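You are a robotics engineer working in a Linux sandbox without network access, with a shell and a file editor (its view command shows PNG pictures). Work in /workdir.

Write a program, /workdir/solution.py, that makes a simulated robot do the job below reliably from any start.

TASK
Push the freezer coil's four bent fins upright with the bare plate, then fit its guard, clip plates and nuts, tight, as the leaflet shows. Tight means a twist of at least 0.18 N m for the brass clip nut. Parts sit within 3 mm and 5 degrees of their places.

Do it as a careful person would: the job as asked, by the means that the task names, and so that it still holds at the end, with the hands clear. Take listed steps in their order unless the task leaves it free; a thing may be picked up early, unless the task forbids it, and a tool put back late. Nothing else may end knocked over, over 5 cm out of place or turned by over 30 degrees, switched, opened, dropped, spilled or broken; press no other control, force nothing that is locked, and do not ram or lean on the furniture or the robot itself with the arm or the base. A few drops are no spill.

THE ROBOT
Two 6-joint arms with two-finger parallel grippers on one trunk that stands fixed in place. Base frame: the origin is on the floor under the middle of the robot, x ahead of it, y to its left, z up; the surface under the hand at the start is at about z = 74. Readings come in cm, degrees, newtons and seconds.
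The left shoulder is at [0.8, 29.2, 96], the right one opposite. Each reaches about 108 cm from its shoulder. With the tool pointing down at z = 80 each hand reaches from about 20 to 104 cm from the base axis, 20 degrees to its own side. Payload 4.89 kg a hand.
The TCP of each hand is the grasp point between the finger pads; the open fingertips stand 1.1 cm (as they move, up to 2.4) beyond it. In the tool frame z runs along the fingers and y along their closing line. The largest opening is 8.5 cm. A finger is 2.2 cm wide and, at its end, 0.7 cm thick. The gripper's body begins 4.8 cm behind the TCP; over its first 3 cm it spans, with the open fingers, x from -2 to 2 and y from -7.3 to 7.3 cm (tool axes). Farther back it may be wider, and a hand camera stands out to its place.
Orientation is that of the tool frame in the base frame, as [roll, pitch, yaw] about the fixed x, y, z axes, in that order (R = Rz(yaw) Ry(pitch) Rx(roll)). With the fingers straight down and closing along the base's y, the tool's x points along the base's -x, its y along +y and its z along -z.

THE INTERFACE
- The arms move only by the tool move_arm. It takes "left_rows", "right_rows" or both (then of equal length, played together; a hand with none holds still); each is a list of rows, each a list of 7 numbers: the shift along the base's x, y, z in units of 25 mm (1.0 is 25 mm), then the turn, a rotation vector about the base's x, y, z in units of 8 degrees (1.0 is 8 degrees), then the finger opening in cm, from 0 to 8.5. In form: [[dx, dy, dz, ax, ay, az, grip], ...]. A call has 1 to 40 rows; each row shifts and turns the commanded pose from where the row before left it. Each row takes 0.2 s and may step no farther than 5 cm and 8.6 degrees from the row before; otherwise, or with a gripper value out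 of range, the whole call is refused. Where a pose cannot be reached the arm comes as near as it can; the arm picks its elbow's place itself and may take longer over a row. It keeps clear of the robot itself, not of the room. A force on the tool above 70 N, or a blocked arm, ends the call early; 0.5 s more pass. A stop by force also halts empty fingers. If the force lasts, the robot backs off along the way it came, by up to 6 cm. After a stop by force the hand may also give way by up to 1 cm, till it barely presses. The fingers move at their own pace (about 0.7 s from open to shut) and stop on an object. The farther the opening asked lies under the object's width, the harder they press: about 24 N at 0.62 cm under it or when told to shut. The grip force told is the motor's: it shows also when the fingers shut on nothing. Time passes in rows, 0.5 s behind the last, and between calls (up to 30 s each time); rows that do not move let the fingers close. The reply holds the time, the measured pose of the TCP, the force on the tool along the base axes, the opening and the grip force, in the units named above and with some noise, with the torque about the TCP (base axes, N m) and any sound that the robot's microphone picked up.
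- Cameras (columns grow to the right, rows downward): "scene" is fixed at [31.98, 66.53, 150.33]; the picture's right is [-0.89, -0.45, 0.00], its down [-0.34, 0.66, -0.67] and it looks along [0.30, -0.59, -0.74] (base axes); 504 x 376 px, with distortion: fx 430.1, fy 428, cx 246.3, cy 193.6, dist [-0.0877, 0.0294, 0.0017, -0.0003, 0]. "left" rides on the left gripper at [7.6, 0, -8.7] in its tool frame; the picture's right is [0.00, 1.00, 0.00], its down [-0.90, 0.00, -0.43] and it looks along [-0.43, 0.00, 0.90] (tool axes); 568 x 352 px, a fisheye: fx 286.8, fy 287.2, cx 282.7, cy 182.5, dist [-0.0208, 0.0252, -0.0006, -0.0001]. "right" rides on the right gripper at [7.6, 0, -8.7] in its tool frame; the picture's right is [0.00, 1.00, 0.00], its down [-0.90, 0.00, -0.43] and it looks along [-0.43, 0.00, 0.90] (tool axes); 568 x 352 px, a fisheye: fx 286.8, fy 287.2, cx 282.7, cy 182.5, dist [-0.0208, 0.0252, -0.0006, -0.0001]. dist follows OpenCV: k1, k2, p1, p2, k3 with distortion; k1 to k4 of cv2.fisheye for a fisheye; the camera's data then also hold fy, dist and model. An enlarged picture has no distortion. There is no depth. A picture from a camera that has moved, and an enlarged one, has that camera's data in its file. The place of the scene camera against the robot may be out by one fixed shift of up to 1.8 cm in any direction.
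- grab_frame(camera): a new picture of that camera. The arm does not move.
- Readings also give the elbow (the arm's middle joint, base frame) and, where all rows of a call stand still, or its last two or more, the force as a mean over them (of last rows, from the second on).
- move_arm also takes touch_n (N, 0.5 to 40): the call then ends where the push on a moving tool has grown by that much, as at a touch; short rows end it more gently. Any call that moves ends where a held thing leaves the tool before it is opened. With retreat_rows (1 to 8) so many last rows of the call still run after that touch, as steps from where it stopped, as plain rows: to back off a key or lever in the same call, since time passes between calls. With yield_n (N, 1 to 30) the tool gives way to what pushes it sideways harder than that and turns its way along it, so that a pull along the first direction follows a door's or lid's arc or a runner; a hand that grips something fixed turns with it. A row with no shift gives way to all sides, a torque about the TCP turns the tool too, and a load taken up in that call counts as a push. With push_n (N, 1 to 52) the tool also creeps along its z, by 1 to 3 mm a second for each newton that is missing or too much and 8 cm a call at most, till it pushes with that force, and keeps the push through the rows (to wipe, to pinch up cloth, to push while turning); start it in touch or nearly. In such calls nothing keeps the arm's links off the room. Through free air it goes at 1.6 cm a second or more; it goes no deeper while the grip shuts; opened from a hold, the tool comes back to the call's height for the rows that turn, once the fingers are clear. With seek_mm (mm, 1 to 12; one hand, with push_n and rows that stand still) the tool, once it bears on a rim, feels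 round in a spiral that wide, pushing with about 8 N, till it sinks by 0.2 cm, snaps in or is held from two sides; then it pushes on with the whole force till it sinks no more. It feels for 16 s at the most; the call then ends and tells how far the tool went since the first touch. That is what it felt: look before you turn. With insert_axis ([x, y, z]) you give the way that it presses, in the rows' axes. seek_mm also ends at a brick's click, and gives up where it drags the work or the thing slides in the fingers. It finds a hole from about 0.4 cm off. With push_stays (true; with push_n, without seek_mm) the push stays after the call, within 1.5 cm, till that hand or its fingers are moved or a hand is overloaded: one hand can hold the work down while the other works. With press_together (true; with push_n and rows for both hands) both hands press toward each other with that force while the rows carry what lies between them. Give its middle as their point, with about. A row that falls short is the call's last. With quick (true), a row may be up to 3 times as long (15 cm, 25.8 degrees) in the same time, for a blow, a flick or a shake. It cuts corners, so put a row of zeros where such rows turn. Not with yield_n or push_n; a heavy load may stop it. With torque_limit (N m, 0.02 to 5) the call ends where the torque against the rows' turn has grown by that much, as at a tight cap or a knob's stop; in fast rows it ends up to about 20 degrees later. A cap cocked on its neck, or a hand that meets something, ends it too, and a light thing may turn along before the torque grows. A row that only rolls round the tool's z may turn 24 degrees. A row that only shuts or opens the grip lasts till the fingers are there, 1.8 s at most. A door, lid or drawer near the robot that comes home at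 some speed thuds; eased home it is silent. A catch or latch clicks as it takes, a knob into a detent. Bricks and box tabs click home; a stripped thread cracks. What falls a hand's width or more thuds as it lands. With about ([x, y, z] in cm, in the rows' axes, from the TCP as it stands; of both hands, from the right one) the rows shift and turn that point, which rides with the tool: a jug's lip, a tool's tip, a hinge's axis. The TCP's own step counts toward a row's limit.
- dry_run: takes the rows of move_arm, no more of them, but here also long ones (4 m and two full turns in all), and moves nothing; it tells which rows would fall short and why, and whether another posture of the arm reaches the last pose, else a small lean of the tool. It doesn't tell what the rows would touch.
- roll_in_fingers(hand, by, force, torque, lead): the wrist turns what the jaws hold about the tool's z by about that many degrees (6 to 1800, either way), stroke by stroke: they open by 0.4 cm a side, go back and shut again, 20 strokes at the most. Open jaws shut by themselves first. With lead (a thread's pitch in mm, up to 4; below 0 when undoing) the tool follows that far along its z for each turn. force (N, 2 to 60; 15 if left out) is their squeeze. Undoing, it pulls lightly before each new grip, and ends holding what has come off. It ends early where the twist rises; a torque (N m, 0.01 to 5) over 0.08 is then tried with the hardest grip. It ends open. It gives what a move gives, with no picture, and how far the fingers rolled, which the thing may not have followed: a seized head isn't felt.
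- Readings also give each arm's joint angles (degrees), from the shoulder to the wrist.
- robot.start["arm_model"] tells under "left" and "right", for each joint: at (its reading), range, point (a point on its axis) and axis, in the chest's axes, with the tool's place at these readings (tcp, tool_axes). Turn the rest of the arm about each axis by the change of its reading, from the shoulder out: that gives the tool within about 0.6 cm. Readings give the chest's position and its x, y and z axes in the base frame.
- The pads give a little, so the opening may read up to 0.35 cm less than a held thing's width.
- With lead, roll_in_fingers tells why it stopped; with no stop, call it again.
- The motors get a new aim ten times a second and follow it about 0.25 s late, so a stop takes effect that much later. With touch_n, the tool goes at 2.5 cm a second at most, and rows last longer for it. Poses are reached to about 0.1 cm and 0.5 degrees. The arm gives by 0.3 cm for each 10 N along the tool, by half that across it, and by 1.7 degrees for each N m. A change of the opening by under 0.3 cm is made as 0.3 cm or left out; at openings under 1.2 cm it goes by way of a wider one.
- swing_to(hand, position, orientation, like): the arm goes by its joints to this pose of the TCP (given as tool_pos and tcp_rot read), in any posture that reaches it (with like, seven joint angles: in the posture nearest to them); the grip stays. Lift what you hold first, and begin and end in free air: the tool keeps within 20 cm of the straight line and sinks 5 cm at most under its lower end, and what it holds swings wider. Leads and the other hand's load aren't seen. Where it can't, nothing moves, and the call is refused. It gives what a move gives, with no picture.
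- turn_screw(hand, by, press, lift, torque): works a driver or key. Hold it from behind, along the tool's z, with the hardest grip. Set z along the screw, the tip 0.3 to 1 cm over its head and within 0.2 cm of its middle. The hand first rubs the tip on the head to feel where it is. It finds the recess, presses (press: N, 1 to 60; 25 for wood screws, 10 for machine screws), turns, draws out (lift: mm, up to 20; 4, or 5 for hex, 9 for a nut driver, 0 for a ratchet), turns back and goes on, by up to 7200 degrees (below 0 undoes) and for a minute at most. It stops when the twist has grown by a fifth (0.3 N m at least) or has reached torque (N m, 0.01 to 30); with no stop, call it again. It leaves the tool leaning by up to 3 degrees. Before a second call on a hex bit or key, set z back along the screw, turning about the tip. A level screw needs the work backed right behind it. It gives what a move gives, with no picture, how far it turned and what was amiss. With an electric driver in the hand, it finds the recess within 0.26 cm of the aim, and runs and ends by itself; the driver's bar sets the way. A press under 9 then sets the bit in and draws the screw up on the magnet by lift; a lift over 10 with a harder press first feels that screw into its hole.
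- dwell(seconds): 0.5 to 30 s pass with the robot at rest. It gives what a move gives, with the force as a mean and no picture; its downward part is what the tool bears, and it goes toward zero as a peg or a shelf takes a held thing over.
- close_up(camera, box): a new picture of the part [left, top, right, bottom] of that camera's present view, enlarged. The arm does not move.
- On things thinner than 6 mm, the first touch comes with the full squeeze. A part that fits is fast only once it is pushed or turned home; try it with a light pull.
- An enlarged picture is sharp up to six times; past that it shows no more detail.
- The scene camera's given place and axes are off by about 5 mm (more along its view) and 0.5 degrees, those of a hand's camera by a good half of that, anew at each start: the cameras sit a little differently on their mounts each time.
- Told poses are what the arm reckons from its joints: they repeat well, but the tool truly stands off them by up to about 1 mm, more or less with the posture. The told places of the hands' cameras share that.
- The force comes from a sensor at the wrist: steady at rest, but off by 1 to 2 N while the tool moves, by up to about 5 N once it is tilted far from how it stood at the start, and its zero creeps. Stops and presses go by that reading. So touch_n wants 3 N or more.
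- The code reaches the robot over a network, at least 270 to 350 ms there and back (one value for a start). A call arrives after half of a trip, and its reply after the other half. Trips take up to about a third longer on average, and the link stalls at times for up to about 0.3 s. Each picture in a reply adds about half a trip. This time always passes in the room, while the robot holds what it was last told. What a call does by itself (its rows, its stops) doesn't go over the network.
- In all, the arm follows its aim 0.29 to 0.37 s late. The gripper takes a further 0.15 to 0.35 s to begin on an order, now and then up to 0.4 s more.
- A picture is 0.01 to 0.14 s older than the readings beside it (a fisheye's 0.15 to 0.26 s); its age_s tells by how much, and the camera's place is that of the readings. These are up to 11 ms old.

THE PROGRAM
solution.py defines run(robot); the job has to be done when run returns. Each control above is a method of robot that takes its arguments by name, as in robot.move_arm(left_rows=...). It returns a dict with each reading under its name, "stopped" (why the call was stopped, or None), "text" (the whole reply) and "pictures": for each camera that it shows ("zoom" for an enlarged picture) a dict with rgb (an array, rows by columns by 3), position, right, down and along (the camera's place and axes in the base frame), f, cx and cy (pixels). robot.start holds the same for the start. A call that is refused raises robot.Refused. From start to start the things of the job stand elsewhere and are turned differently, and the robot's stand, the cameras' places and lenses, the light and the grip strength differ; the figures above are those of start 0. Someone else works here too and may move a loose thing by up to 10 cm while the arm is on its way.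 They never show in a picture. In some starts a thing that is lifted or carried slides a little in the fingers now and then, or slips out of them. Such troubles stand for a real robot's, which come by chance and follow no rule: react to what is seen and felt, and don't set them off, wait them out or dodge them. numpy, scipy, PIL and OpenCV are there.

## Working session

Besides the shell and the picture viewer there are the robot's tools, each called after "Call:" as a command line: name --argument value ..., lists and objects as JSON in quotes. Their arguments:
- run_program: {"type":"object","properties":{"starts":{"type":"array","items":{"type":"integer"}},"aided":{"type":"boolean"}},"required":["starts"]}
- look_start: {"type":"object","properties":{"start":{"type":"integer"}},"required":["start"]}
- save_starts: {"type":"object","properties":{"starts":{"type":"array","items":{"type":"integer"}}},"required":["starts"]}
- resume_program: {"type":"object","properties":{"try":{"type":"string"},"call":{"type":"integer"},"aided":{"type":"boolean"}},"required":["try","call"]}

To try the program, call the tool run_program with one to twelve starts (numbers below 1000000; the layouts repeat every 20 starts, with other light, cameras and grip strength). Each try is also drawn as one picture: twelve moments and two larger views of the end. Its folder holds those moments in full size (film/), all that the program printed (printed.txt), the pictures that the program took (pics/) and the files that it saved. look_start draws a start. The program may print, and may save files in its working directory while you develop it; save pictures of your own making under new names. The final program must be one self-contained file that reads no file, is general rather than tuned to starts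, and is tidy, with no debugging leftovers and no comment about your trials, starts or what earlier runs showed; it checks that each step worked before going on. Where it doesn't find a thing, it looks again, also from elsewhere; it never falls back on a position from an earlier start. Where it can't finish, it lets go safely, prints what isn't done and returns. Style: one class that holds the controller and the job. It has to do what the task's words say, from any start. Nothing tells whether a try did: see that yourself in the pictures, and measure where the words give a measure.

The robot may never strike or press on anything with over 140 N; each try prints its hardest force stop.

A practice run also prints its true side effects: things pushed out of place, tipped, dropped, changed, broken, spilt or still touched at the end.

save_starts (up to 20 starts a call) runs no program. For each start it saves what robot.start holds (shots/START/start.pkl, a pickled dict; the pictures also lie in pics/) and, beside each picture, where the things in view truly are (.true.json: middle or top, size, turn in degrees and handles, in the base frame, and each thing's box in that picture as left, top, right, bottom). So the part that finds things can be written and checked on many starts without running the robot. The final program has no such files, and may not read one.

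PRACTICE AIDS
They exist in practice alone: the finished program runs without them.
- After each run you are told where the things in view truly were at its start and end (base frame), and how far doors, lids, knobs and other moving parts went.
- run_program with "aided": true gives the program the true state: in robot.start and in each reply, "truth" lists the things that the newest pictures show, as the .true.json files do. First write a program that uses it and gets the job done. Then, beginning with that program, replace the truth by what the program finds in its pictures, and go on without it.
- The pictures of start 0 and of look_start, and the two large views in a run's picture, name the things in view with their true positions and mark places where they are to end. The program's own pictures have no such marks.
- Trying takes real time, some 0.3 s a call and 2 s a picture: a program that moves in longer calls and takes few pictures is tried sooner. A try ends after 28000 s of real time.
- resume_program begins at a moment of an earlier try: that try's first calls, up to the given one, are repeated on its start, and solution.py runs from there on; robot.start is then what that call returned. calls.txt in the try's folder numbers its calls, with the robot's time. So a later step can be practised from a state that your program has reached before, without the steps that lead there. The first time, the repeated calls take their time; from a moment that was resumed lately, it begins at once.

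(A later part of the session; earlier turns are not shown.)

View /tmp/a.png

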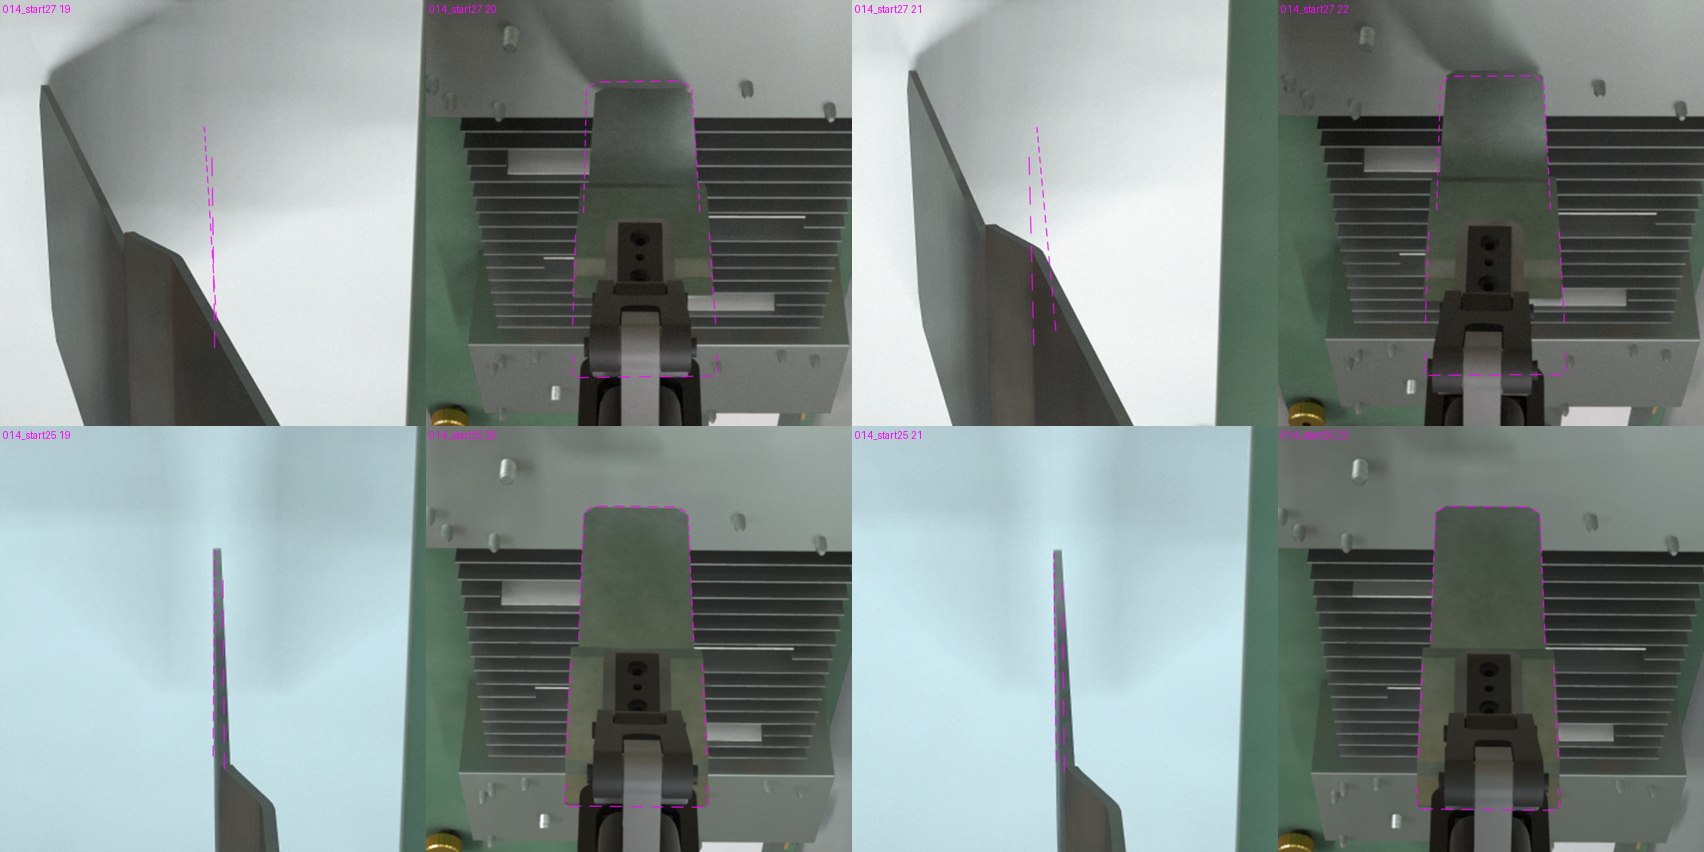

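```bash
cd /workdir/dev && ls && cat p1_head.py p2_motion.py p3_vision.py
```

```text
ba.py
base.py
build.sh
hook.py
lg.sh
mont.py
off.py
p1_head.py
p2_motion.py
p3_vision.py
p4_coil.py
p5_fins.py
p6_parts.py
truth.py
vis.py
"""Straightens a freezer coil's fins, then fits its guard, clip plates and nuts.

Lengths are in cm and angles in degrees. Poses are 4 x 4 matrices. Things are found by
matching their outlines in the pictures of the hand cameras.
"""
import cv2
import numpy as np
from numpy.linalg import inv, norm
from scipy.ndimage import gaussian_filter1d
from scipy.spatial.transform import Rotation


def frame(x=0.0, y=0.0, z=0.0, yaw=0.0, pitch=0.0, roll=0.0):
    pose = np.eye(4)
    pose[:3, :3] = Rotation.from_euler("xyz", [roll, pitch, yaw], degrees=True).as_matrix()
    pose[:3, 3] = x, y, z
    return pose


def nudge(step):
    """The pose made of a shift and a rotation vector."""
    pose = np.eye(4)
    pose[:3, :3] = cv2.Rodrigues(np.radians(step[3:6]))[0]
    pose[:3, 3] = step[:3]
    return pose


def carry(pose, points):
    return np.asarray(points, float) @ pose[:3, :3].T + pose[:3, 3]


def turn_of(pose):
    return Rotation.from_matrix(pose[:3, :3]).as_rotvec(degrees=True)


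def yaw_of(pose):
    return np.degrees(np.arctan2(-pose[0, 1], pose[1, 1]))


def wrap(angle):
    return (angle + 180) % 360 - 180


def outline(*paths, piece=1.0, wire=0.0):
    """Short pieces along paths, a row each: start, end, and the wire's width (0 for an edge)."""
    rows = []
    for path in paths:
        for start, end in zip(path, path[1:]):
            count = max(1, round(norm(np.subtract(end, start)) / piece))
            stops = np.linspace(start, end, count + 1)
            rows += [[*a, *b, wire] for a, b in zip(stops, stops[1:])]
    return np.array(rows)


def rectangle(x, y):
    return [(-x, -y, 0), (x, -y, 0), (x, y, 0), (-x, y, 0), (-x, -y, 0)]


def ring(radius, z, sides=24):
    angles = np.linspace(0, 2 * np.pi, sides + 1)
    return [(radius * np.cos(a), radius * np.sin(a), z) for a in angles]


DOWN = np.diag([-1.0, 1.0, -1.0, 1.0])
CAMERA = np.array([7.6, 0.0, -8.7])

# The coil's frame lies in the top of its flanges, x along the fins and away from the robot.
FLANGE_HEIGHT = 81.9
FIN_TOP = -0.35
FLANGES = outline(*[[(-10.75, s * 8.13, 0), (10.75, s * 8.13, 0), (10.75, s * 15.15, 0),
                     (-10.75, s * 15.15, 0), (-10.75, s * 8.13, 0)] for s in (1, -1)], piece=1.2)
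FINS = outline(*[[(-8, y, FIN_TOP), (8, y, FIN_TOP)] for y in (-7, -6, -4, -3, -1, 0, 2, 3, 4, 6, 7)],
               piece=2.7, wire=0.07)
COIL = np.vstack([FLANGES, FINS])

GUARD = outline(*[[(x, -9.25, 0), (x, 9.25, 0)] for x in np.linspace(-8.55, 8.55, 7)],
                *[[(-8.55, y, 0), (8.55, y, 0)] for y in (-9.25, -3.55, 3.55, 9.25)],
                *[[(-1.2, s * 9.25, 0), (-1.2, s * 13.57, 0), (1.2, s * 13.57, 0), (1.2, s * 9.25, 0)]
                  for s in (1, -1)], piece=1.4, wire=0.28)

GUARD_SEAT = frame(z=0.14)

# A clip plate's frame lies under its hole, x towards its bridge.
CLIP = outline([(2.7, -2, 0.1), (-3.78, -2, 0.1), (-4.17, -1.61, 0.1), (-4.17, 1.61, 0.1), (-3.78, 2, 0.1), (2.7, 2, 0.1)],
               *[[(2.75, s * 2.21, 0.1), (3.5, s * 2.21, 0.48), (8.7, s * 2.21, 0.48)] for s in (1, -1)],
               [(9.3, -2.21, 0.1), (10.2, -2.21, 0.1), (10.2, 2.21, 0.1), (9.3, 2.21, 0.1)],
               *[[(x, -2, 0.6), (x, 2, 0.6)] for x in (3.7, 8.5)], ring(0.4, 0.1, 6), piece=0.7)
STANDS = (frame(0, -21.5, -4.1), frame(0, -30.5, -4.1))
STUDS = (frame(-6.15, 12.41), frame(-6.15, -12.41))

# The bare plate's frame lies in its tip, z along it; its bridge stands out towards y.
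BRIDGE_RISE = 0.38
BARE_PLATE = outline([(-2.0, 0, 7.3), (-2.0, 0, 0.38), (-1.62, 0, 0), (1.62, 0, 0), (2.0, 0, 0.38), (2.0, 0, 7.3)],
                     *[[(s * 2.22, BRIDGE_RISE, 8.5), (s * 2.22, BRIDGE_RISE, 12.7)] for s in (1, -1)],
                     [(-2.22, 0, 13.4), (-2.22, 0, 14.35), (2.22, 0, 14.35), (2.22, 0, 13.4)], piece=0.6)
STANDING_PLATE = BARE_PLATE[np.minimum(BARE_PLATE[:, 2], BARE_PLATE[:, 5]) > 3.4]
SLOT = frame(-11.5, -30.5, -3.45)
SLOT_DEPTH = 3.55
HOLDER = outline(rectangle(3.0, 1.4), rectangle(2.11, 0.14), piece=0.5)
FLAP = outline([(-2.4, 0, FIN_TOP), (2.4, 0, FIN_TOP)], piece=0.6, wire=0.07)
# Each bent flap: its middle along the fin, the fin's place, and the side that it leans to.
FLAPS = ((-4.45, 5, -1), (4.25, 1, 1), (-3.25, -2, 1), (3.55, -5, -1))


class Unfinished(Exception):
    """A step that could not be done."""


class CoilFitter:
    def __init__(self, robot):
        self.robot = robot
        self.state = dict(robot.start)
        hands = ("left", "right")
        self.lens = {hand: robot.start["pictures"][hand] for hand in hands}
        self.aim = {hand: self.tool(hand) for hand in hands}
        self.grip = {hand: 8.5 for hand in hands}
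        self.mount = {hand: np.eye(4) for hand in hands}
        self.coil = {}
        self.held = None

    # ---- Moving

    def tool(self, hand):
        roll, pitch, yaw = self.state[hand + "_tcp_rot"]
        return frame(*self.state[hand + "_tool_pos"], yaw, pitch, roll)

    def force(self, hand):
        return np.array(self.state[hand + "_contact_force"])

    def opening(self, hand):
        return self.state[hand + "_opening"]

    def play(self, hand, rows, **options):
        """Plays rows and keeps track of the commanded pose. Returns why they stopped, if they did."""
        aim = self.aim[hand]
        for first in range(0, len(rows), 40):
            batch = [[float(value) for value in row] for row in rows[first:first + 40]]
            self.state = self.robot.move_arm(**{hand + "_rows": batch}, **options)
            for row in np.array(batch):
                aim[:3, 3] += 2.5 * row[:3]
                aim[:3, :3] = nudge(8 * row)[:3, :3] @ aim[:3, :3]
            if self.state["stopped"]:
                break
        tool = self.tool(hand)
        if self.state["stopped"] or norm(tool[:3, 3] - aim[:3, 3]) > 0.12:
            aim[:3, 3] = tool[:3, 3]
        else:
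            aim[:3, 3] += 0.2 * (tool[:3, 3] - aim[:3, 3])
        if norm(turn_of(inv(aim) @ tool)) > 0.7:
            aim[:3, :3] = tool[:3, :3]
        return self.state["stopped"]

    def wrist_yaw(self, hand, pose):
        """The arm's heading at a pose, and how far the wrist is turned from it."""
        side = 1 if hand == "left" else -1
        x, y = (pose @ frame(z=-25))[:2, 3] - [6, 42 * side]
        heading = np.degrees(np.arctan2(y, x) + side * np.arcsin(min(1, 13.4 / np.hypot(x, y))))
        return heading, wrap(yaw_of(pose) - heading)

    def rows_to(self, hand, goal, speed):
        """Rows along the straight way to a pose; it turns by the side that unwinds the wrist."""
        start = self.aim[hand]
        shift = goal[:3, 3] - start[:3, 3]
        swing = sum(self.wrist_yaw(hand, goal)) - sum(self.wrist_yaw(hand, start))
        tilt = turn_of(inv(frame(yaw=swing) @ start) @ goal)
        count = int(np.ceil(max(norm(shift) / (0.2 * speed), (abs(swing) + norm(tilt)) / 7.5, 1e-3)))
        way = [frame(yaw=swing * k) @ start @ nudge(np.r_[0, 0, 0, tilt * k]) for k in np.linspace(0, 1, count + 1)]
        return [[*shift / count / 2.5, *turn_of(b @ inv(a)) / 8, self.grip[hand]] for a, b in zip(way, way[1:])]

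    def rest(self, hand, count=2):
        return [[0, 0, 0, 0, 0, 0, self.grip[hand]]] * count

    def move(self, hand, goal, speed=15.0, **options):
        return self.play(hand, self.rows_to(hand, goal, speed) + self.rest(hand), **options)

    def shift(self, hand, step, speed=8.0, **options):
        return self.move(hand, frame(*step) @ self.aim[hand], speed, **options)

    def go(self, hand, goal, speed=15.0):
        """A move through free air that has to arrive."""
        stopped = self.move(hand, goal, speed)
        if norm(self.tool(hand)[:3, 3] - goal[:3, 3]) > 1.0:
            raise Unfinished(f"the {hand} hand did not arrive ({stopped})")

    def travel(self, hand, goal, height):
        """Goes up to a safe height, across, and down."""
        height = max(height, goal[2, 3], self.aim[hand][2, 3])
        for pose in (self.aim[hand].copy(), goal.copy()):
            pose[2, 3] = max(pose[2, 3], height)
            if norm(pose - self.aim[hand]) > 0.01:
                self.go(hand, pose)
        if goal[2, 3] < height:
            self.go(hand, goal)

    def lower(self, hand, goal, beyond=0.3, speed=1.0):
        """Goes to a pose and a little beyond it, till it touches. Returns how far short it stopped."""
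        self.move(hand, goal @ frame(z=beyond), speed, touch_n=3.5)
        return -(inv(goal) @ self.tool(hand))[2, 3]

    def set_grip(self, hand, opening):
        self.grip[hand] = opening
        self.play(hand, self.rest(hand, 5))

    def park(self, hand):
        side = 1 if hand == "left" else -1
        middle = next(iter(self.coil.values()))[1, 3] if self.coil else 0.0
        self.travel(hand, frame(40, middle + side * 48, 110) @ DOWN, 105)

    # ---- Seeing

    def look(self, hand, points=None):
        """An enlarged picture round some points, or of the camera's whole view."""
        lens = self.lens[hand]
        size = np.array(lens["rgb"].shape[1::-1])
        tool = self.tool(hand)
        box = np.array([[40, 0], size - [40, 0]], float)
        if points is not None:
            camera = tool @ frame(*CAMERA, yaw=90) @ frame(roll=-25.5) @ self.mount[hand]
            rays = carry(inv(camera), points)
            off = np.maximum(norm(rays[:, :2], axis=1, keepdims=True), 1e-6)
            spots = lens["f"] * np.arctan2(off, rays[:, 2:]) * rays[:, :2] / off + [lens["cx"], lens["cy"]]
            low, high = np.clip([spots.min(0), spots.max(0)], *box)
            half = np.maximum((high - low) / 2 + 4, 30)
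            box = np.clip([(low + high) / 2 - half, (low + high) / 2 + half], 0, size)
        picture = self.robot.close_up(camera=hand, box=[int(v) for v in box.ravel()])["pictures"]["zoom"]
        camera = np.eye(4)
        camera[:3] = np.column_stack([picture[key] for key in ("right", "down", "along", "position")])
        camera[:3, :3] = Rotation.from_matrix(camera[:3, :3]).as_matrix()
        return {"hand": hand, "tool": tool, "opening": self.opening(hand), "camera": camera,
                "rgb": picture["rgb"].astype(np.float32), "f": picture["f"],
                "centre": np.array([picture["cx"], picture["cy"]])}

    def view_pose(self, target, distance, yaw=0.0, pitch=0.0, ahead=20.0):
        """The tool pose whose camera has a point at a distance, so many degrees ahead of the tool's z."""
        pose = frame(yaw=yaw, pitch=-pitch) @ DOWN
        ray = np.array([-np.sin(np.radians(ahead)), 0, np.cos(np.radians(ahead))])
        pose[:3, 3] = target - carry(pose, CAMERA + distance * ray)
        return pose

    def visit(self, hand, points, distance, yaw=0.0, pitch=0.0, ahead=20.0, height=100.0):
        """Takes the camera to some points, its yaw counted from the coil's, and looks at them."""
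        goal = self.view_pose(points.mean(0), distance, yaw_of(self.coil[hand]) + yaw, pitch, ahead)
        self.travel(hand, goal, height)
        return self.look(hand, points)

    def project(self, view, points, mount=None):
        """The pixels of points, and their depths."""
        mount = self.mount[view["hand"]] if mount is None else mount
        rays = carry(inv(view["camera"] @ mount), points)
        depth = np.maximum(rays[..., 2:], 0.1)
        return view["f"] * rays[..., :2] / depth + view["centre"], depth[..., 0]

    def visible(self, view, points):
        """Whether points lie in the picture and clear of the gripper."""
        pixels, _ = self.project(view, points)
        seen = ((pixels > 4) & (pixels < np.array(view["rgb"].shape[1::-1]) - 5)).all(-1)
        into_tool = inv(view["tool"])
        eye = (into_tool @ view["camera"] @ self.mount[view["hand"]])[:3, 3]
        rays = carry(into_tool, points) - eye
        gap = view["opening"] / 2
        tip = 2.5 - 1.3 * (gap / 4.25) ** 3
        for x in (2.0, 1.1, 0.0, -1.1):
            share = (x - eye[0]) / np.minimum(rays[..., 0], -1e-6)
            y, z = np.abs(eye[1] + share * rays[..., 1]), eye[2] + share * rays[..., 2]
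            links = (z < tip - 3.7) & (y > np.interp(z, (-7.3, tip - 3.7), (0.5, gap - 0.15)))
            pads = (z < tip) & (y > gap - 0.15) & (y < gap + 1.4) & (abs(x) < 1.5)
            seen &= ~((share < 1) & (links | pads | (z < -4.6)))
        return seen

    def sample(self, view, pixels):
        flat = pixels.reshape(-1, pixels.shape[-2], 2).astype(np.float32)
        colours = cv2.remap(view["rgb"], flat, None, cv2.INTER_LINEAR, borderMode=cv2.BORDER_REPLICATE)
        return colours.reshape(*pixels.shape[:-1], 3)

    def plan_view(self, view, plane, half, cell):
        """A picture redrawn on a plane (columns along its x), and where it is valid."""
        x, y = np.meshgrid(*[np.arange(-h, h + cell / 2, cell) for h in half])
        points = carry(plane, np.stack([x, y, 0 * x], -1))
        return self.sample(view, self.project(view, points)[0]), self.visible(view, points)

    def directions(self, image, wire):
        """Which way the edges (or bright wires of a width in pixels) run, as doubled-angle vectors."""
        image = cv2.GaussianBlur(np.log(image + 25), (0, 0), max(0.8, wire / 2))
        if wire:
            grey = image.mean(2) * max(0.8, wire / 2) ** 2 / 4
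            xx, yy, xy = (cv2.Sobel(grey, -1, *order) for order in ((2, 0), (0, 2), (1, 1)))
            field = np.dstack([yy - xx, -2 * xy]) * (xx + yy < 0)[..., None]
            return field / (norm(field, axis=2, keepdims=True) + 0.03)
        gx, gy = cv2.Sobel(image, -1, 1, 0) / 8, cv2.Sobel(image, -1, 0, 1) / 8
        field = np.dstack([(gx * gx - gy * gy).mean(2), (2 * gx * gy).mean(2)])
        return field / ((gx * gx + gy * gy).mean(2)[..., None] + 0.04 ** 2)

    def search(self, view, model, plane, half, yaws, cell, count=1):
        """The best places of a flat outline on a plane, as (score, pose)."""
        margin = norm(model[:, :2], axis=1).max() + 2 * cell
        pad = int(np.ceil(margin / cell))
        half = np.ceil(np.array(half) / cell) * cell
        image, valid = self.plan_view(view, plane, half + pad * cell, cell)
        field = self.directions(image, model[0, 6] / cell) * valid[..., None]
        field = cv2.GaussianBlur(field.astype(np.float32), (0, 0), 0.8)
        shares = np.linspace(0.1, 0.9, 9)[:, None, None]
        scores = []
        for yaw in yaws:
            a, b = carry(frame(yaw=yaw), model[:, :3]), carry(frame(yaw=yaw), model[:, 3:6])
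            angle = 2 * np.arctan2(b[:, 1] - a[:, 1], b[:, 0] - a[:, 0])
            weights = -np.column_stack([np.cos(angle), np.sin(angle)]) / (len(model) * len(shares))
            spots = np.rint((a + shares * (b - a)) / cell).astype(int) + pad
            template = np.zeros((2 * pad + 1, 2 * pad + 1, 2), np.float32)
            np.add.at(template, (spots[..., 1], spots[..., 0]), weights)
            scores.append(cv2.matchTemplate(field, template, cv2.TM_CCORR))
        scores, found = np.array(scores), []
        for _ in range(count):
            turn, row, column = np.unravel_index(scores.argmax(), scores.shape)
            place = frame(column * cell - half[0], row * cell - half[1], 0, yaws[turn])
            found.append((scores.max(), plane @ place))
            near = pad // 2 + 1
            scores[:, max(0, row - near):row + near, max(0, column - near):column + near] = -1
        return found

    def trace(self, view, model, pose, reach):
        """Finds each visible piece of an outline within reach (cm) of where the pose puts it.

        Returns the pieces' middles on the thing, and their pixels, normals and contrasts.
        """
        middles = (model[:, :3] + model[:, 3:6]) / 2
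        seen = self.visible(view, carry(pose, middles))
        model, middles = model[seen], middles[seen]
        if not len(model):
            return middles, np.zeros((0, 2)), np.zeros((0, 2)), np.zeros(0)
        a, b = (self.project(view, carry(pose, ends))[0] for ends in (model[:, :3], model[:, 3:6]))
        centres, depth = self.project(view, carry(pose, middles))
        scale = view["f"] / np.median(depth)
        normals = (b - a)[:, ::-1] * [-1, 1] / (norm(b - a, axis=1, keepdims=True) + 1e-9)
        reach = max(reach * scale, 2.0)
        span = np.ceil(reach + 4 + 1.5 * scale * model[:, 6].max())
        steps = np.arange(-span, span + 0.1, 0.5)
        lines = a[:, None] + np.linspace(0.1, 0.9, 7)[:, None] * (b - a)[:, None]
        profiles = self.sample(view, lines[:, :, None] + steps[:, None] * normals[:, None, None]).mean(1)
        answers = 4 * norm(gaussian_filter1d(profiles, 1.8, axis=1, order=1), axis=2)
        for wire in set(model[:, 6]) - {0.0}:
            chosen, width = model[:, 6] == wire, max(1.6, 0.9 * wire * scale)
            answers[chosen] = -3 * width ** 2 * gaussian_filter1d(profiles[chosen].mean(2), width, order=2)
        peaks = (answers > np.roll(answers, 1, 1)) & (answers >= np.roll(answers, -1, 1)) & (abs(steps) <= reach)
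        merit = np.where(peaks, answers, 0) * np.exp(-(steps / reach) ** 2)
        best, each = merit.argmax(1).clip(1, len(steps) - 2), np.arange(len(model))
        before, peak, after = (answers[each, best + k] for k in (-1, 0, 1))
        offsets = steps[best] + 0.25 * (before - after) / np.minimum(before - 2 * peak + after, -1e-6)
        return middles, centres + offsets[:, None] * normals, normals, np.where(merit.max(1) > 0, peak, 0)

    def fit(self, views, model, pose, spread, reaches, calibrate=False):
        """Fits an outline to pictures. Returns its pose and the share of it that was confirmed.

        spread is the doubt about the given pose along and about its own axes. With calibrate
        the camera's seat on the hand is fitted too.
        """
        hand = views[0]["hand"]
        spread, step = np.array(spread, float), np.zeros(6)
        if calibrate:
            spread = np.r_[spread, 0.4, 0.4, 0.4, 0.3, 0.3, 0.3]
            step = np.r_[step, self.mount[hand][:3, 3], turn_of(self.mount[hand])]

        def misses(step):
            mount = nudge(step[6:]) if calibrate else None
            placed = pose @ nudge(step)
            return np.concatenate([((self.project(view, carry(placed, points), mount)[0] - pixels)
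                                    * normals).sum(1) for view, (points, pixels, normals, _) in zip(views, traces)])

        for reach in reaches:
            traces = [self.trace(view, model, pose @ nudge(step), reach) for view in views]
            clear = np.concatenate([trace[3] for trace in traces]) > 8
            if clear.sum() < 6:
                return pose, 0.0
            pixel = norm(views[0]["camera"][:3, 3] - pose[:3, 3]) / views[0]["f"]
            scale = max(0.6, 0.25 * reach / pixel)
            for _ in range(4):
                now = misses(step)
                slopes = np.column_stack([(misses(step + 1e-4 * unit) - now) / 1e-4 for unit in np.eye(len(step))])
                weighted = slopes.T * clear / (scale ** 2 + now ** 2)
                step = step - np.linalg.solve(weighted @ slopes + np.diag(spread ** -2.0),
                                              weighted @ now + step / spread ** 2)
            if calibrate:
                self.mount[hand] = nudge(step[6:])
        confirmed = clear & (abs(misses(step)) < max(1.2, 0.04 / pixel))
        return pose @ nudge(step), confirmed.sum() / max(len(confirmed), 0.4 * len(model) * len(views))

    def corners(self, pose, model, margin=1.0):
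        """Points round an outline, to frame it in a picture."""
        ends = model[:, :6].reshape(-1, 3)
        low, high = ends.min(0) - [margin, margin, 0], ends.max(0) + [margin, margin, 0]
        return carry(pose, np.stack(np.meshgrid(*np.linspace(low, high, 3).T), -1).reshape(-1, 3))
```

```bash
cd /workdir/dev && cat p4_coil.py p5_fins.py p6_parts.py
```

```text
    # ---- The coil

    def spot_coil(self, hand):
        """The coil's rough pose, from high above the bench."""
        for x, y in ((44, 0), (58, 0), (44, 25), (44, -25), (58, 25), (58, -25), (34, 0)):
            self.travel(hand, frame(x, y, 114) @ DOWN, 105)
            view = self.look(hand)
            plane = frame(x + 14, y, FLANGE_HEIGHT)
            for _, pose in self.search(view, FLANGES, plane, (26, 26), np.arange(-44, 45, 2.0), 0.25, 2):
                near = self.look(hand, self.corners(pose, FLANGES, 2))
                pose, share = self.fit([near], FLANGES, pose, (1, 1, 1, 0.5, 0.5, 2), (0.8, 0.4, 0.2))
                if share > 0.6 and self.fit([near], FINS, pose, [0.05] * 6, (0.15,))[1] > 0.3:
                    return pose
        raise Unfinished("the coil was not found")

    def survey(self, hand):
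        """Measures the coil's pose and the camera's seat from views all round."""
        coil = next(iter(self.coil.values())) if self.coil else self.spot_coil(hand)
        views = []
        for side, yaw, pitch, distance in ((0, 0, 0, 33), (-10, 0, 0, 23), (10, 0, 0, 23), (0, 30, 15, 28),
                                           (0, 85, 0, 30), (0, 0, -18, 30), (0, -85, 0, 30)):
            self.travel(hand, self.view_pose(carry(coil, (0, side, 0)), distance, yaw_of(coil) + yaw, pitch), 94)
            views.append(self.look(hand, self.corners(coil, FLANGES, 1.5)))
            level = frame(*coil[:2, 3], FLANGE_HEIGHT, yaw_of(coil))
            if len(views) == 1:
                level = self.search(views[0], FLANGES, level, (2.5, 2.5), np.arange(-3, 3.1), 0.15)[0][1]
            coil, _ = self.fit(views, FLANGES, level, (1, 1, 0.2, 0.1, 0.1, 1), (0.6, 0.3), True)
        coil, share = self.fit(views, COIL, coil, (1, 1, 0.2, 0.1, 0.1, 1), (0.15, 0.1), True)
        if share < 0.6:
            raise Unfinished(f"the coil could not be measured with the {hand} camera")
        self.coil[hand] = coil

    # ---- The fins

    def take_bare_plate(self):
        standing = self.coil["right"] @ SLOT @ frame(z=-SLOT_DEPTH, roll=-1)
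        for _ in range(3):
            points = self.corners(standing, STANDING_PLATE, 1.5)
            views = [self.visit("right", points, 24, yaw, 25, 22, 102) for yaw in (-50, 50)]
            plate, share = self.fit(views, STANDING_PLATE, standing, (0.3, 0.2, 0.1, 2, 1, 1), (0.6, 0.3, 0.15))
            if share < 0.4:
                continue
            grasp = plate @ frame(0, BRIDGE_RISE, 11.1) @ DOWN
            self.travel("right", grasp @ frame(z=-7), 102)
            self.set_grip("right", 2.0)
            if self.lower("right", grasp, 0, 2.5) < 0.3:
                self.set_grip("right", 0.0)
                if self.opening("right") > 0.08:
                    self.held = inv(grasp) @ plate
                    self.shift("right", (0, 0, 4.5), 3)
                    return
                self.set_grip("right", 2.0)
            self.shift("right", (0, 0, 8))
        raise Unfinished("the bare plate could not be picked up")

    def sight_blade(self):
        """Corrects the blade's place across the fingers, from its dark edge-on shape against a flange."""
        plate = self.tool("right") @ self.held
        view = self.look("right", carry(plate, [(-2, y, z) for y in (-1, 1) for z in (-1, 7.5)]))
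        grey = cv2.GaussianBlur(np.log(view["rgb"] + 25), (0, 0), 1.2)
        slopes = {"rgb": np.gradient(grey, axis=1)}
        side = np.sign((inv(plate) @ view["camera"] @ self.mount["right"])[1, 3])
        sides = np.array([np.linspace((-2, -0.05 * side, 0.5), (-2, -0.05 * side, 7), 20),
                          np.linspace((-1.5, 0.05 * side, 0), (1.4, 0.05 * side, 0), 20)])
        tries = [frame(0, y, 11, roll=roll) @ frame(z=-11)
                 for y in np.arange(-0.15, 0.16, 0.03) for roll in np.arange(-3, 3.01, 0.06)]
        pixels, _ = self.project(view, np.array([carry(plate @ step, sides) for step in tries]))
        edges = side * self.sample(slopes, pixels).mean(axis=(2, 3))
        contrast = edges[:, 1] - edges[:, 0]
        self.held = self.held @ tries[contrast.argmax()]
        self.log("blade", contrast.max(), edges[contrast.argmax()], side, tries[contrast.argmax()][:3, 3], self.held[:3, 3], turn_of(self.held @ DOWN))
        pickle.dump(("?", outline(*sides[:, ::19], piece=0.4), view["tool"] @ self.held), open(f'f{view["n"]:03d}.pkl', 'ab'))

    def measure_blade(self):
        """Shows the bare plate to both cameras, over the left flange, to learn how it sits in the fingers."""
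        self.travel("right", self.coil["right"] @ frame(-1, 12.6, 2.5) @ inv(self.held), 0)
        self.sight_blade()
        across = self.coil["left"] @ inv(self.coil["right"]) @ self.tool("right")
        view = self.look("left", self.corners(across @ self.held, BARE_PLATE, 2))
        plate, share = self.fit([view], BARE_PLATE, across @ self.held, (0.5, 0.01, 0.5, 0.05, 3, 0.05), (0.8, 0.4, 0.15))
        self.held = inv(across) @ plate
        if share < 0.3:
            raise Unfinished("the bare plate is not in the fingers")

    def bent_flaps(self):
        """The flaps whose tops the left camera does not see in line with their fins."""
        view = self.look("left", self.corners(self.coil["left"], FINS))
        coil, _ = self.fit([view], FINS, self.coil["left"], [0.1] * 6, (0.2, 0.1))
        bent = []
        for x, y, side in FLAPS:
            flap, share = self.fit([view], FLAP, coil @ frame(x, y), (0.01, 0.3, 0.01, 0.01, 0.01, 0.01), (0.25, 0.1))
            if share < 0.6 or abs((inv(coil) @ flap)[1, 3] - y) > 0.06:
                bent.append((x, y, side))
        return bent

    def push_flap(self, x, y, side, press):
        """Slips the blade in behind a flap, and pushes till it also meets the straight part of the fin."""
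        def blade(along, across, z=-1.15):
            return self.coil["right"] @ frame(x - np.sign(x) * along, y + side * across, z) @ inv(self.held)

        self.travel("right", blade(5.2, 0.5, 0.8), 0)
        if self.lower("right", blade(5.2, 0.5), 0, 1.5) < 0.2:
            self.move("right", blade(5.2, 0.92), 1.0)
            if not self.move("right", blade(1.4, 0.92), 1.5, touch_n=4):
                self.move("right", blade(1.4, 0.085 - press), 0.6)
                self.move("right", blade(1.4, 0.5), 1.5)
        self.shift("right", (0, 0, 3.5), 4)

    def return_bare_plate(self):
        slot = self.coil["right"] @ SLOT
        self.travel("right", slot @ frame(0, 0.8, 1.5) @ inv(self.held), 0)
        view = self.look("right", self.corners(slot, HOLDER))
        slot, _ = self.fit([view], HOLDER, slot, (0.2, 0.2, 0.02, 0.01, 0.01, 0.5), (0.4, 0.2, 0.1))
        for offset in (0, 0.1, -0.1, 0.2, -0.2):
            self.go("right", slot @ frame(0, offset, 0.4) @ inv(self.held), 3)
            if self.lower("right", slot @ frame(0, offset, -0.7) @ inv(self.held), 0) < 0.15:
                if self.lower("right", slot @ frame(0, offset, -SLOT_DEPTH) @ inv(self.held), speed=1.5) < 0.5:
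                    self.set_grip("right", 2.0)
                    self.held = None
                    self.shift("right", (0, 0, 9))
                    return
        raise Unfinished("the bare plate did not go back into its slot")

    def straighten_fins(self):
        self.take_bare_plate()
        coil = self.coil["left"]
        self.shift("right", (0, 0, 5))
        self.travel("left", self.view_pose(carry(coil, (-1, 12.6, 7)), 38, yaw_of(coil) - 90, 33, 10), 110)
        bent = FLAPS
        for press in (0.25, 0.33, 0.41):
            for flap in bent:
                self.measure_blade()
                self.push_flap(*flap, press)
            self.measure_blade()
            self.go("right", self.coil["right"] @ frame(-11.5, -24, 2.5) @ inv(self.held))
            bent = self.bent_flaps()
            if not bent:
                break
        self.return_bare_plate()
        if bent:
            raise Unfinished(f"{len(bent)} of the fins are still bent")

    # ---- The guard and the clip plates

    def find_guard(self):
        coil = self.coil["left"]
        for x, y in ((0, 31), (0, 42), (-10, 31), (0, 18)):
            plane = coil @ frame(x, y, -6.9)
            view = self.visit("left", self.corners(plane, GUARD, 14), 40, 0, -10, 12, 104)
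            for _, pose in self.search(view, GUARD, plane, (14, 14), np.arange(-90, 90, 2.0), 0.2, 2):
                pose, share = self.fit([view], GUARD, pose, (1, 1, 0.5, 3, 3, 3), (0.8, 0.5, 0.3, 0.15))
                if share > 0.5:
                    return pose
        raise Unfinished("the guard was not found")

    def sight_held(self, hand, model, spread):
        """Corrects the held thing's place in the fingers. Returns the share of it that was seen."""
        pose = self.tool(hand) @ self.held
        view = self.look(hand, self.corners(pose, model))
        pose, share = self.fit([view], model, pose, spread, (0.5, 0.25, 0.1))
        self.held = inv(view["tool"]) @ pose
        return share

    def fit_guard(self):
        coil = self.coil["left"]
        guard = self.find_guard()
        turn = 90 if (yaw_of(guard) - yaw_of(coil) + 90 + 90) % 360 < 180 else -90
        hold = frame(z=2.9, yaw=turn) @ DOWN
        self.travel("left", guard @ hold @ frame(z=-6), 95)
        guard, share = self.fit([self.look("left")], GUARD, guard, (1, 1, 0.5, 3, 3, 3), (0.5, 0.25, 0.1))
        self.set_grip("left", 2.4)
        self.go("left", guard @ hold @ frame(z=-3))
        self.lower("left", guard @ hold, 0, 2.5)
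        self.set_grip("left", 0.0)
        self.held = inv(hold)
        self.shift("left", (0, 0, 3), 4)
        self.sight_held("left", GUARD, (0.2, 0.5, 0.5, 3, 1, 1))
        seat = coil @ GUARD_SEAT
        if abs(yaw_of(seat @ hold) - yaw_of(self.aim["left"])) > 90:
            seat = seat @ frame(yaw=180)
        self.travel("left", seat @ frame(z=1.8) @ inv(self.held), 89)
        self.sight_held("left", GUARD, (0.2, 0.5, 0.5, 3, 1, 1))
        self.go("left", seat @ frame(z=1.1) @ inv(self.held), 4)
        self.sight_held("left", GUARD, (0.2, 0.5, 0.5, 3, 1, 1))
        self.go("left", seat @ frame(z=1.0) @ inv(self.held), 4)
        short = self.lower("left", seat @ inv(self.held))
        self.log("guard short", short)
        self.set_grip("left", 2.4)
        self.held = None
        self.shift("left", (0, 0, 5))
        view = self.visit("left", self.corners(seat, GUARD), 28, 0, -10, 12, 90)
        guard, share = self.fit([view], GUARD, seat, (0.5, 0.5, 0.5, 2, 2, 2), (0.5, 0.25, 0.1))

    def fit_clip(self, stand, stud):
        coil = self.coil["right"]
        clip = coil @ stand
        view = self.visit("right", self.corners(clip, CLIP, 2), 24, 0, -10, 12, 95)
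        clip, share = self.fit([view], CLIP, clip, (0.3, 0.3, 0.1, 1, 0.5, 3), (0.5, 0.25, 0.1))
        hold = frame(3.7, 0, 2.1) @ DOWN
        self.go("right", clip @ hold @ frame(z=-8))
        self.set_grip("right", 5.6)
        self.go("right", clip @ hold @ frame(z=-2))
        self.lower("right", clip @ hold, 0, 2.5)
        self.set_grip("right", 3.8)
        self.held = inv(hold)
        self.shift("right", (0, 0, 2.5), 3)
        self.sight_held("right", CLIP, (0.3, 0.1, 0.3, 1, 4, 1))
        seat = coil @ stud
        self.travel("right", seat @ frame(z=2.0) @ inv(self.held), 88.5)
        self.sight_held("right", CLIP, (0.3, 0.1, 0.3, 1, 4, 1))
        self.go("right", seat @ frame(z=1.4) @ inv(self.held), 4)
        self.look("right", self.corners(seat, CLIP))
        short = self.lower("right", seat @ inv(self.held))
        self.log("clip short", short)
        self.look("right", self.corners(seat, CLIP))
        self.set_grip("right", 4.9)
        self.held = None
        self.shift("right", (0, 0, 5), 4)
        view = self.visit("right", self.corners(seat, CLIP), 22, 0, -10, 12, 90)
        clip, share = self.fit([view], CLIP, seat, (0.5, 0.5, 0.5, 2, 2, 2), (0.5, 0.25, 0.1))
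```

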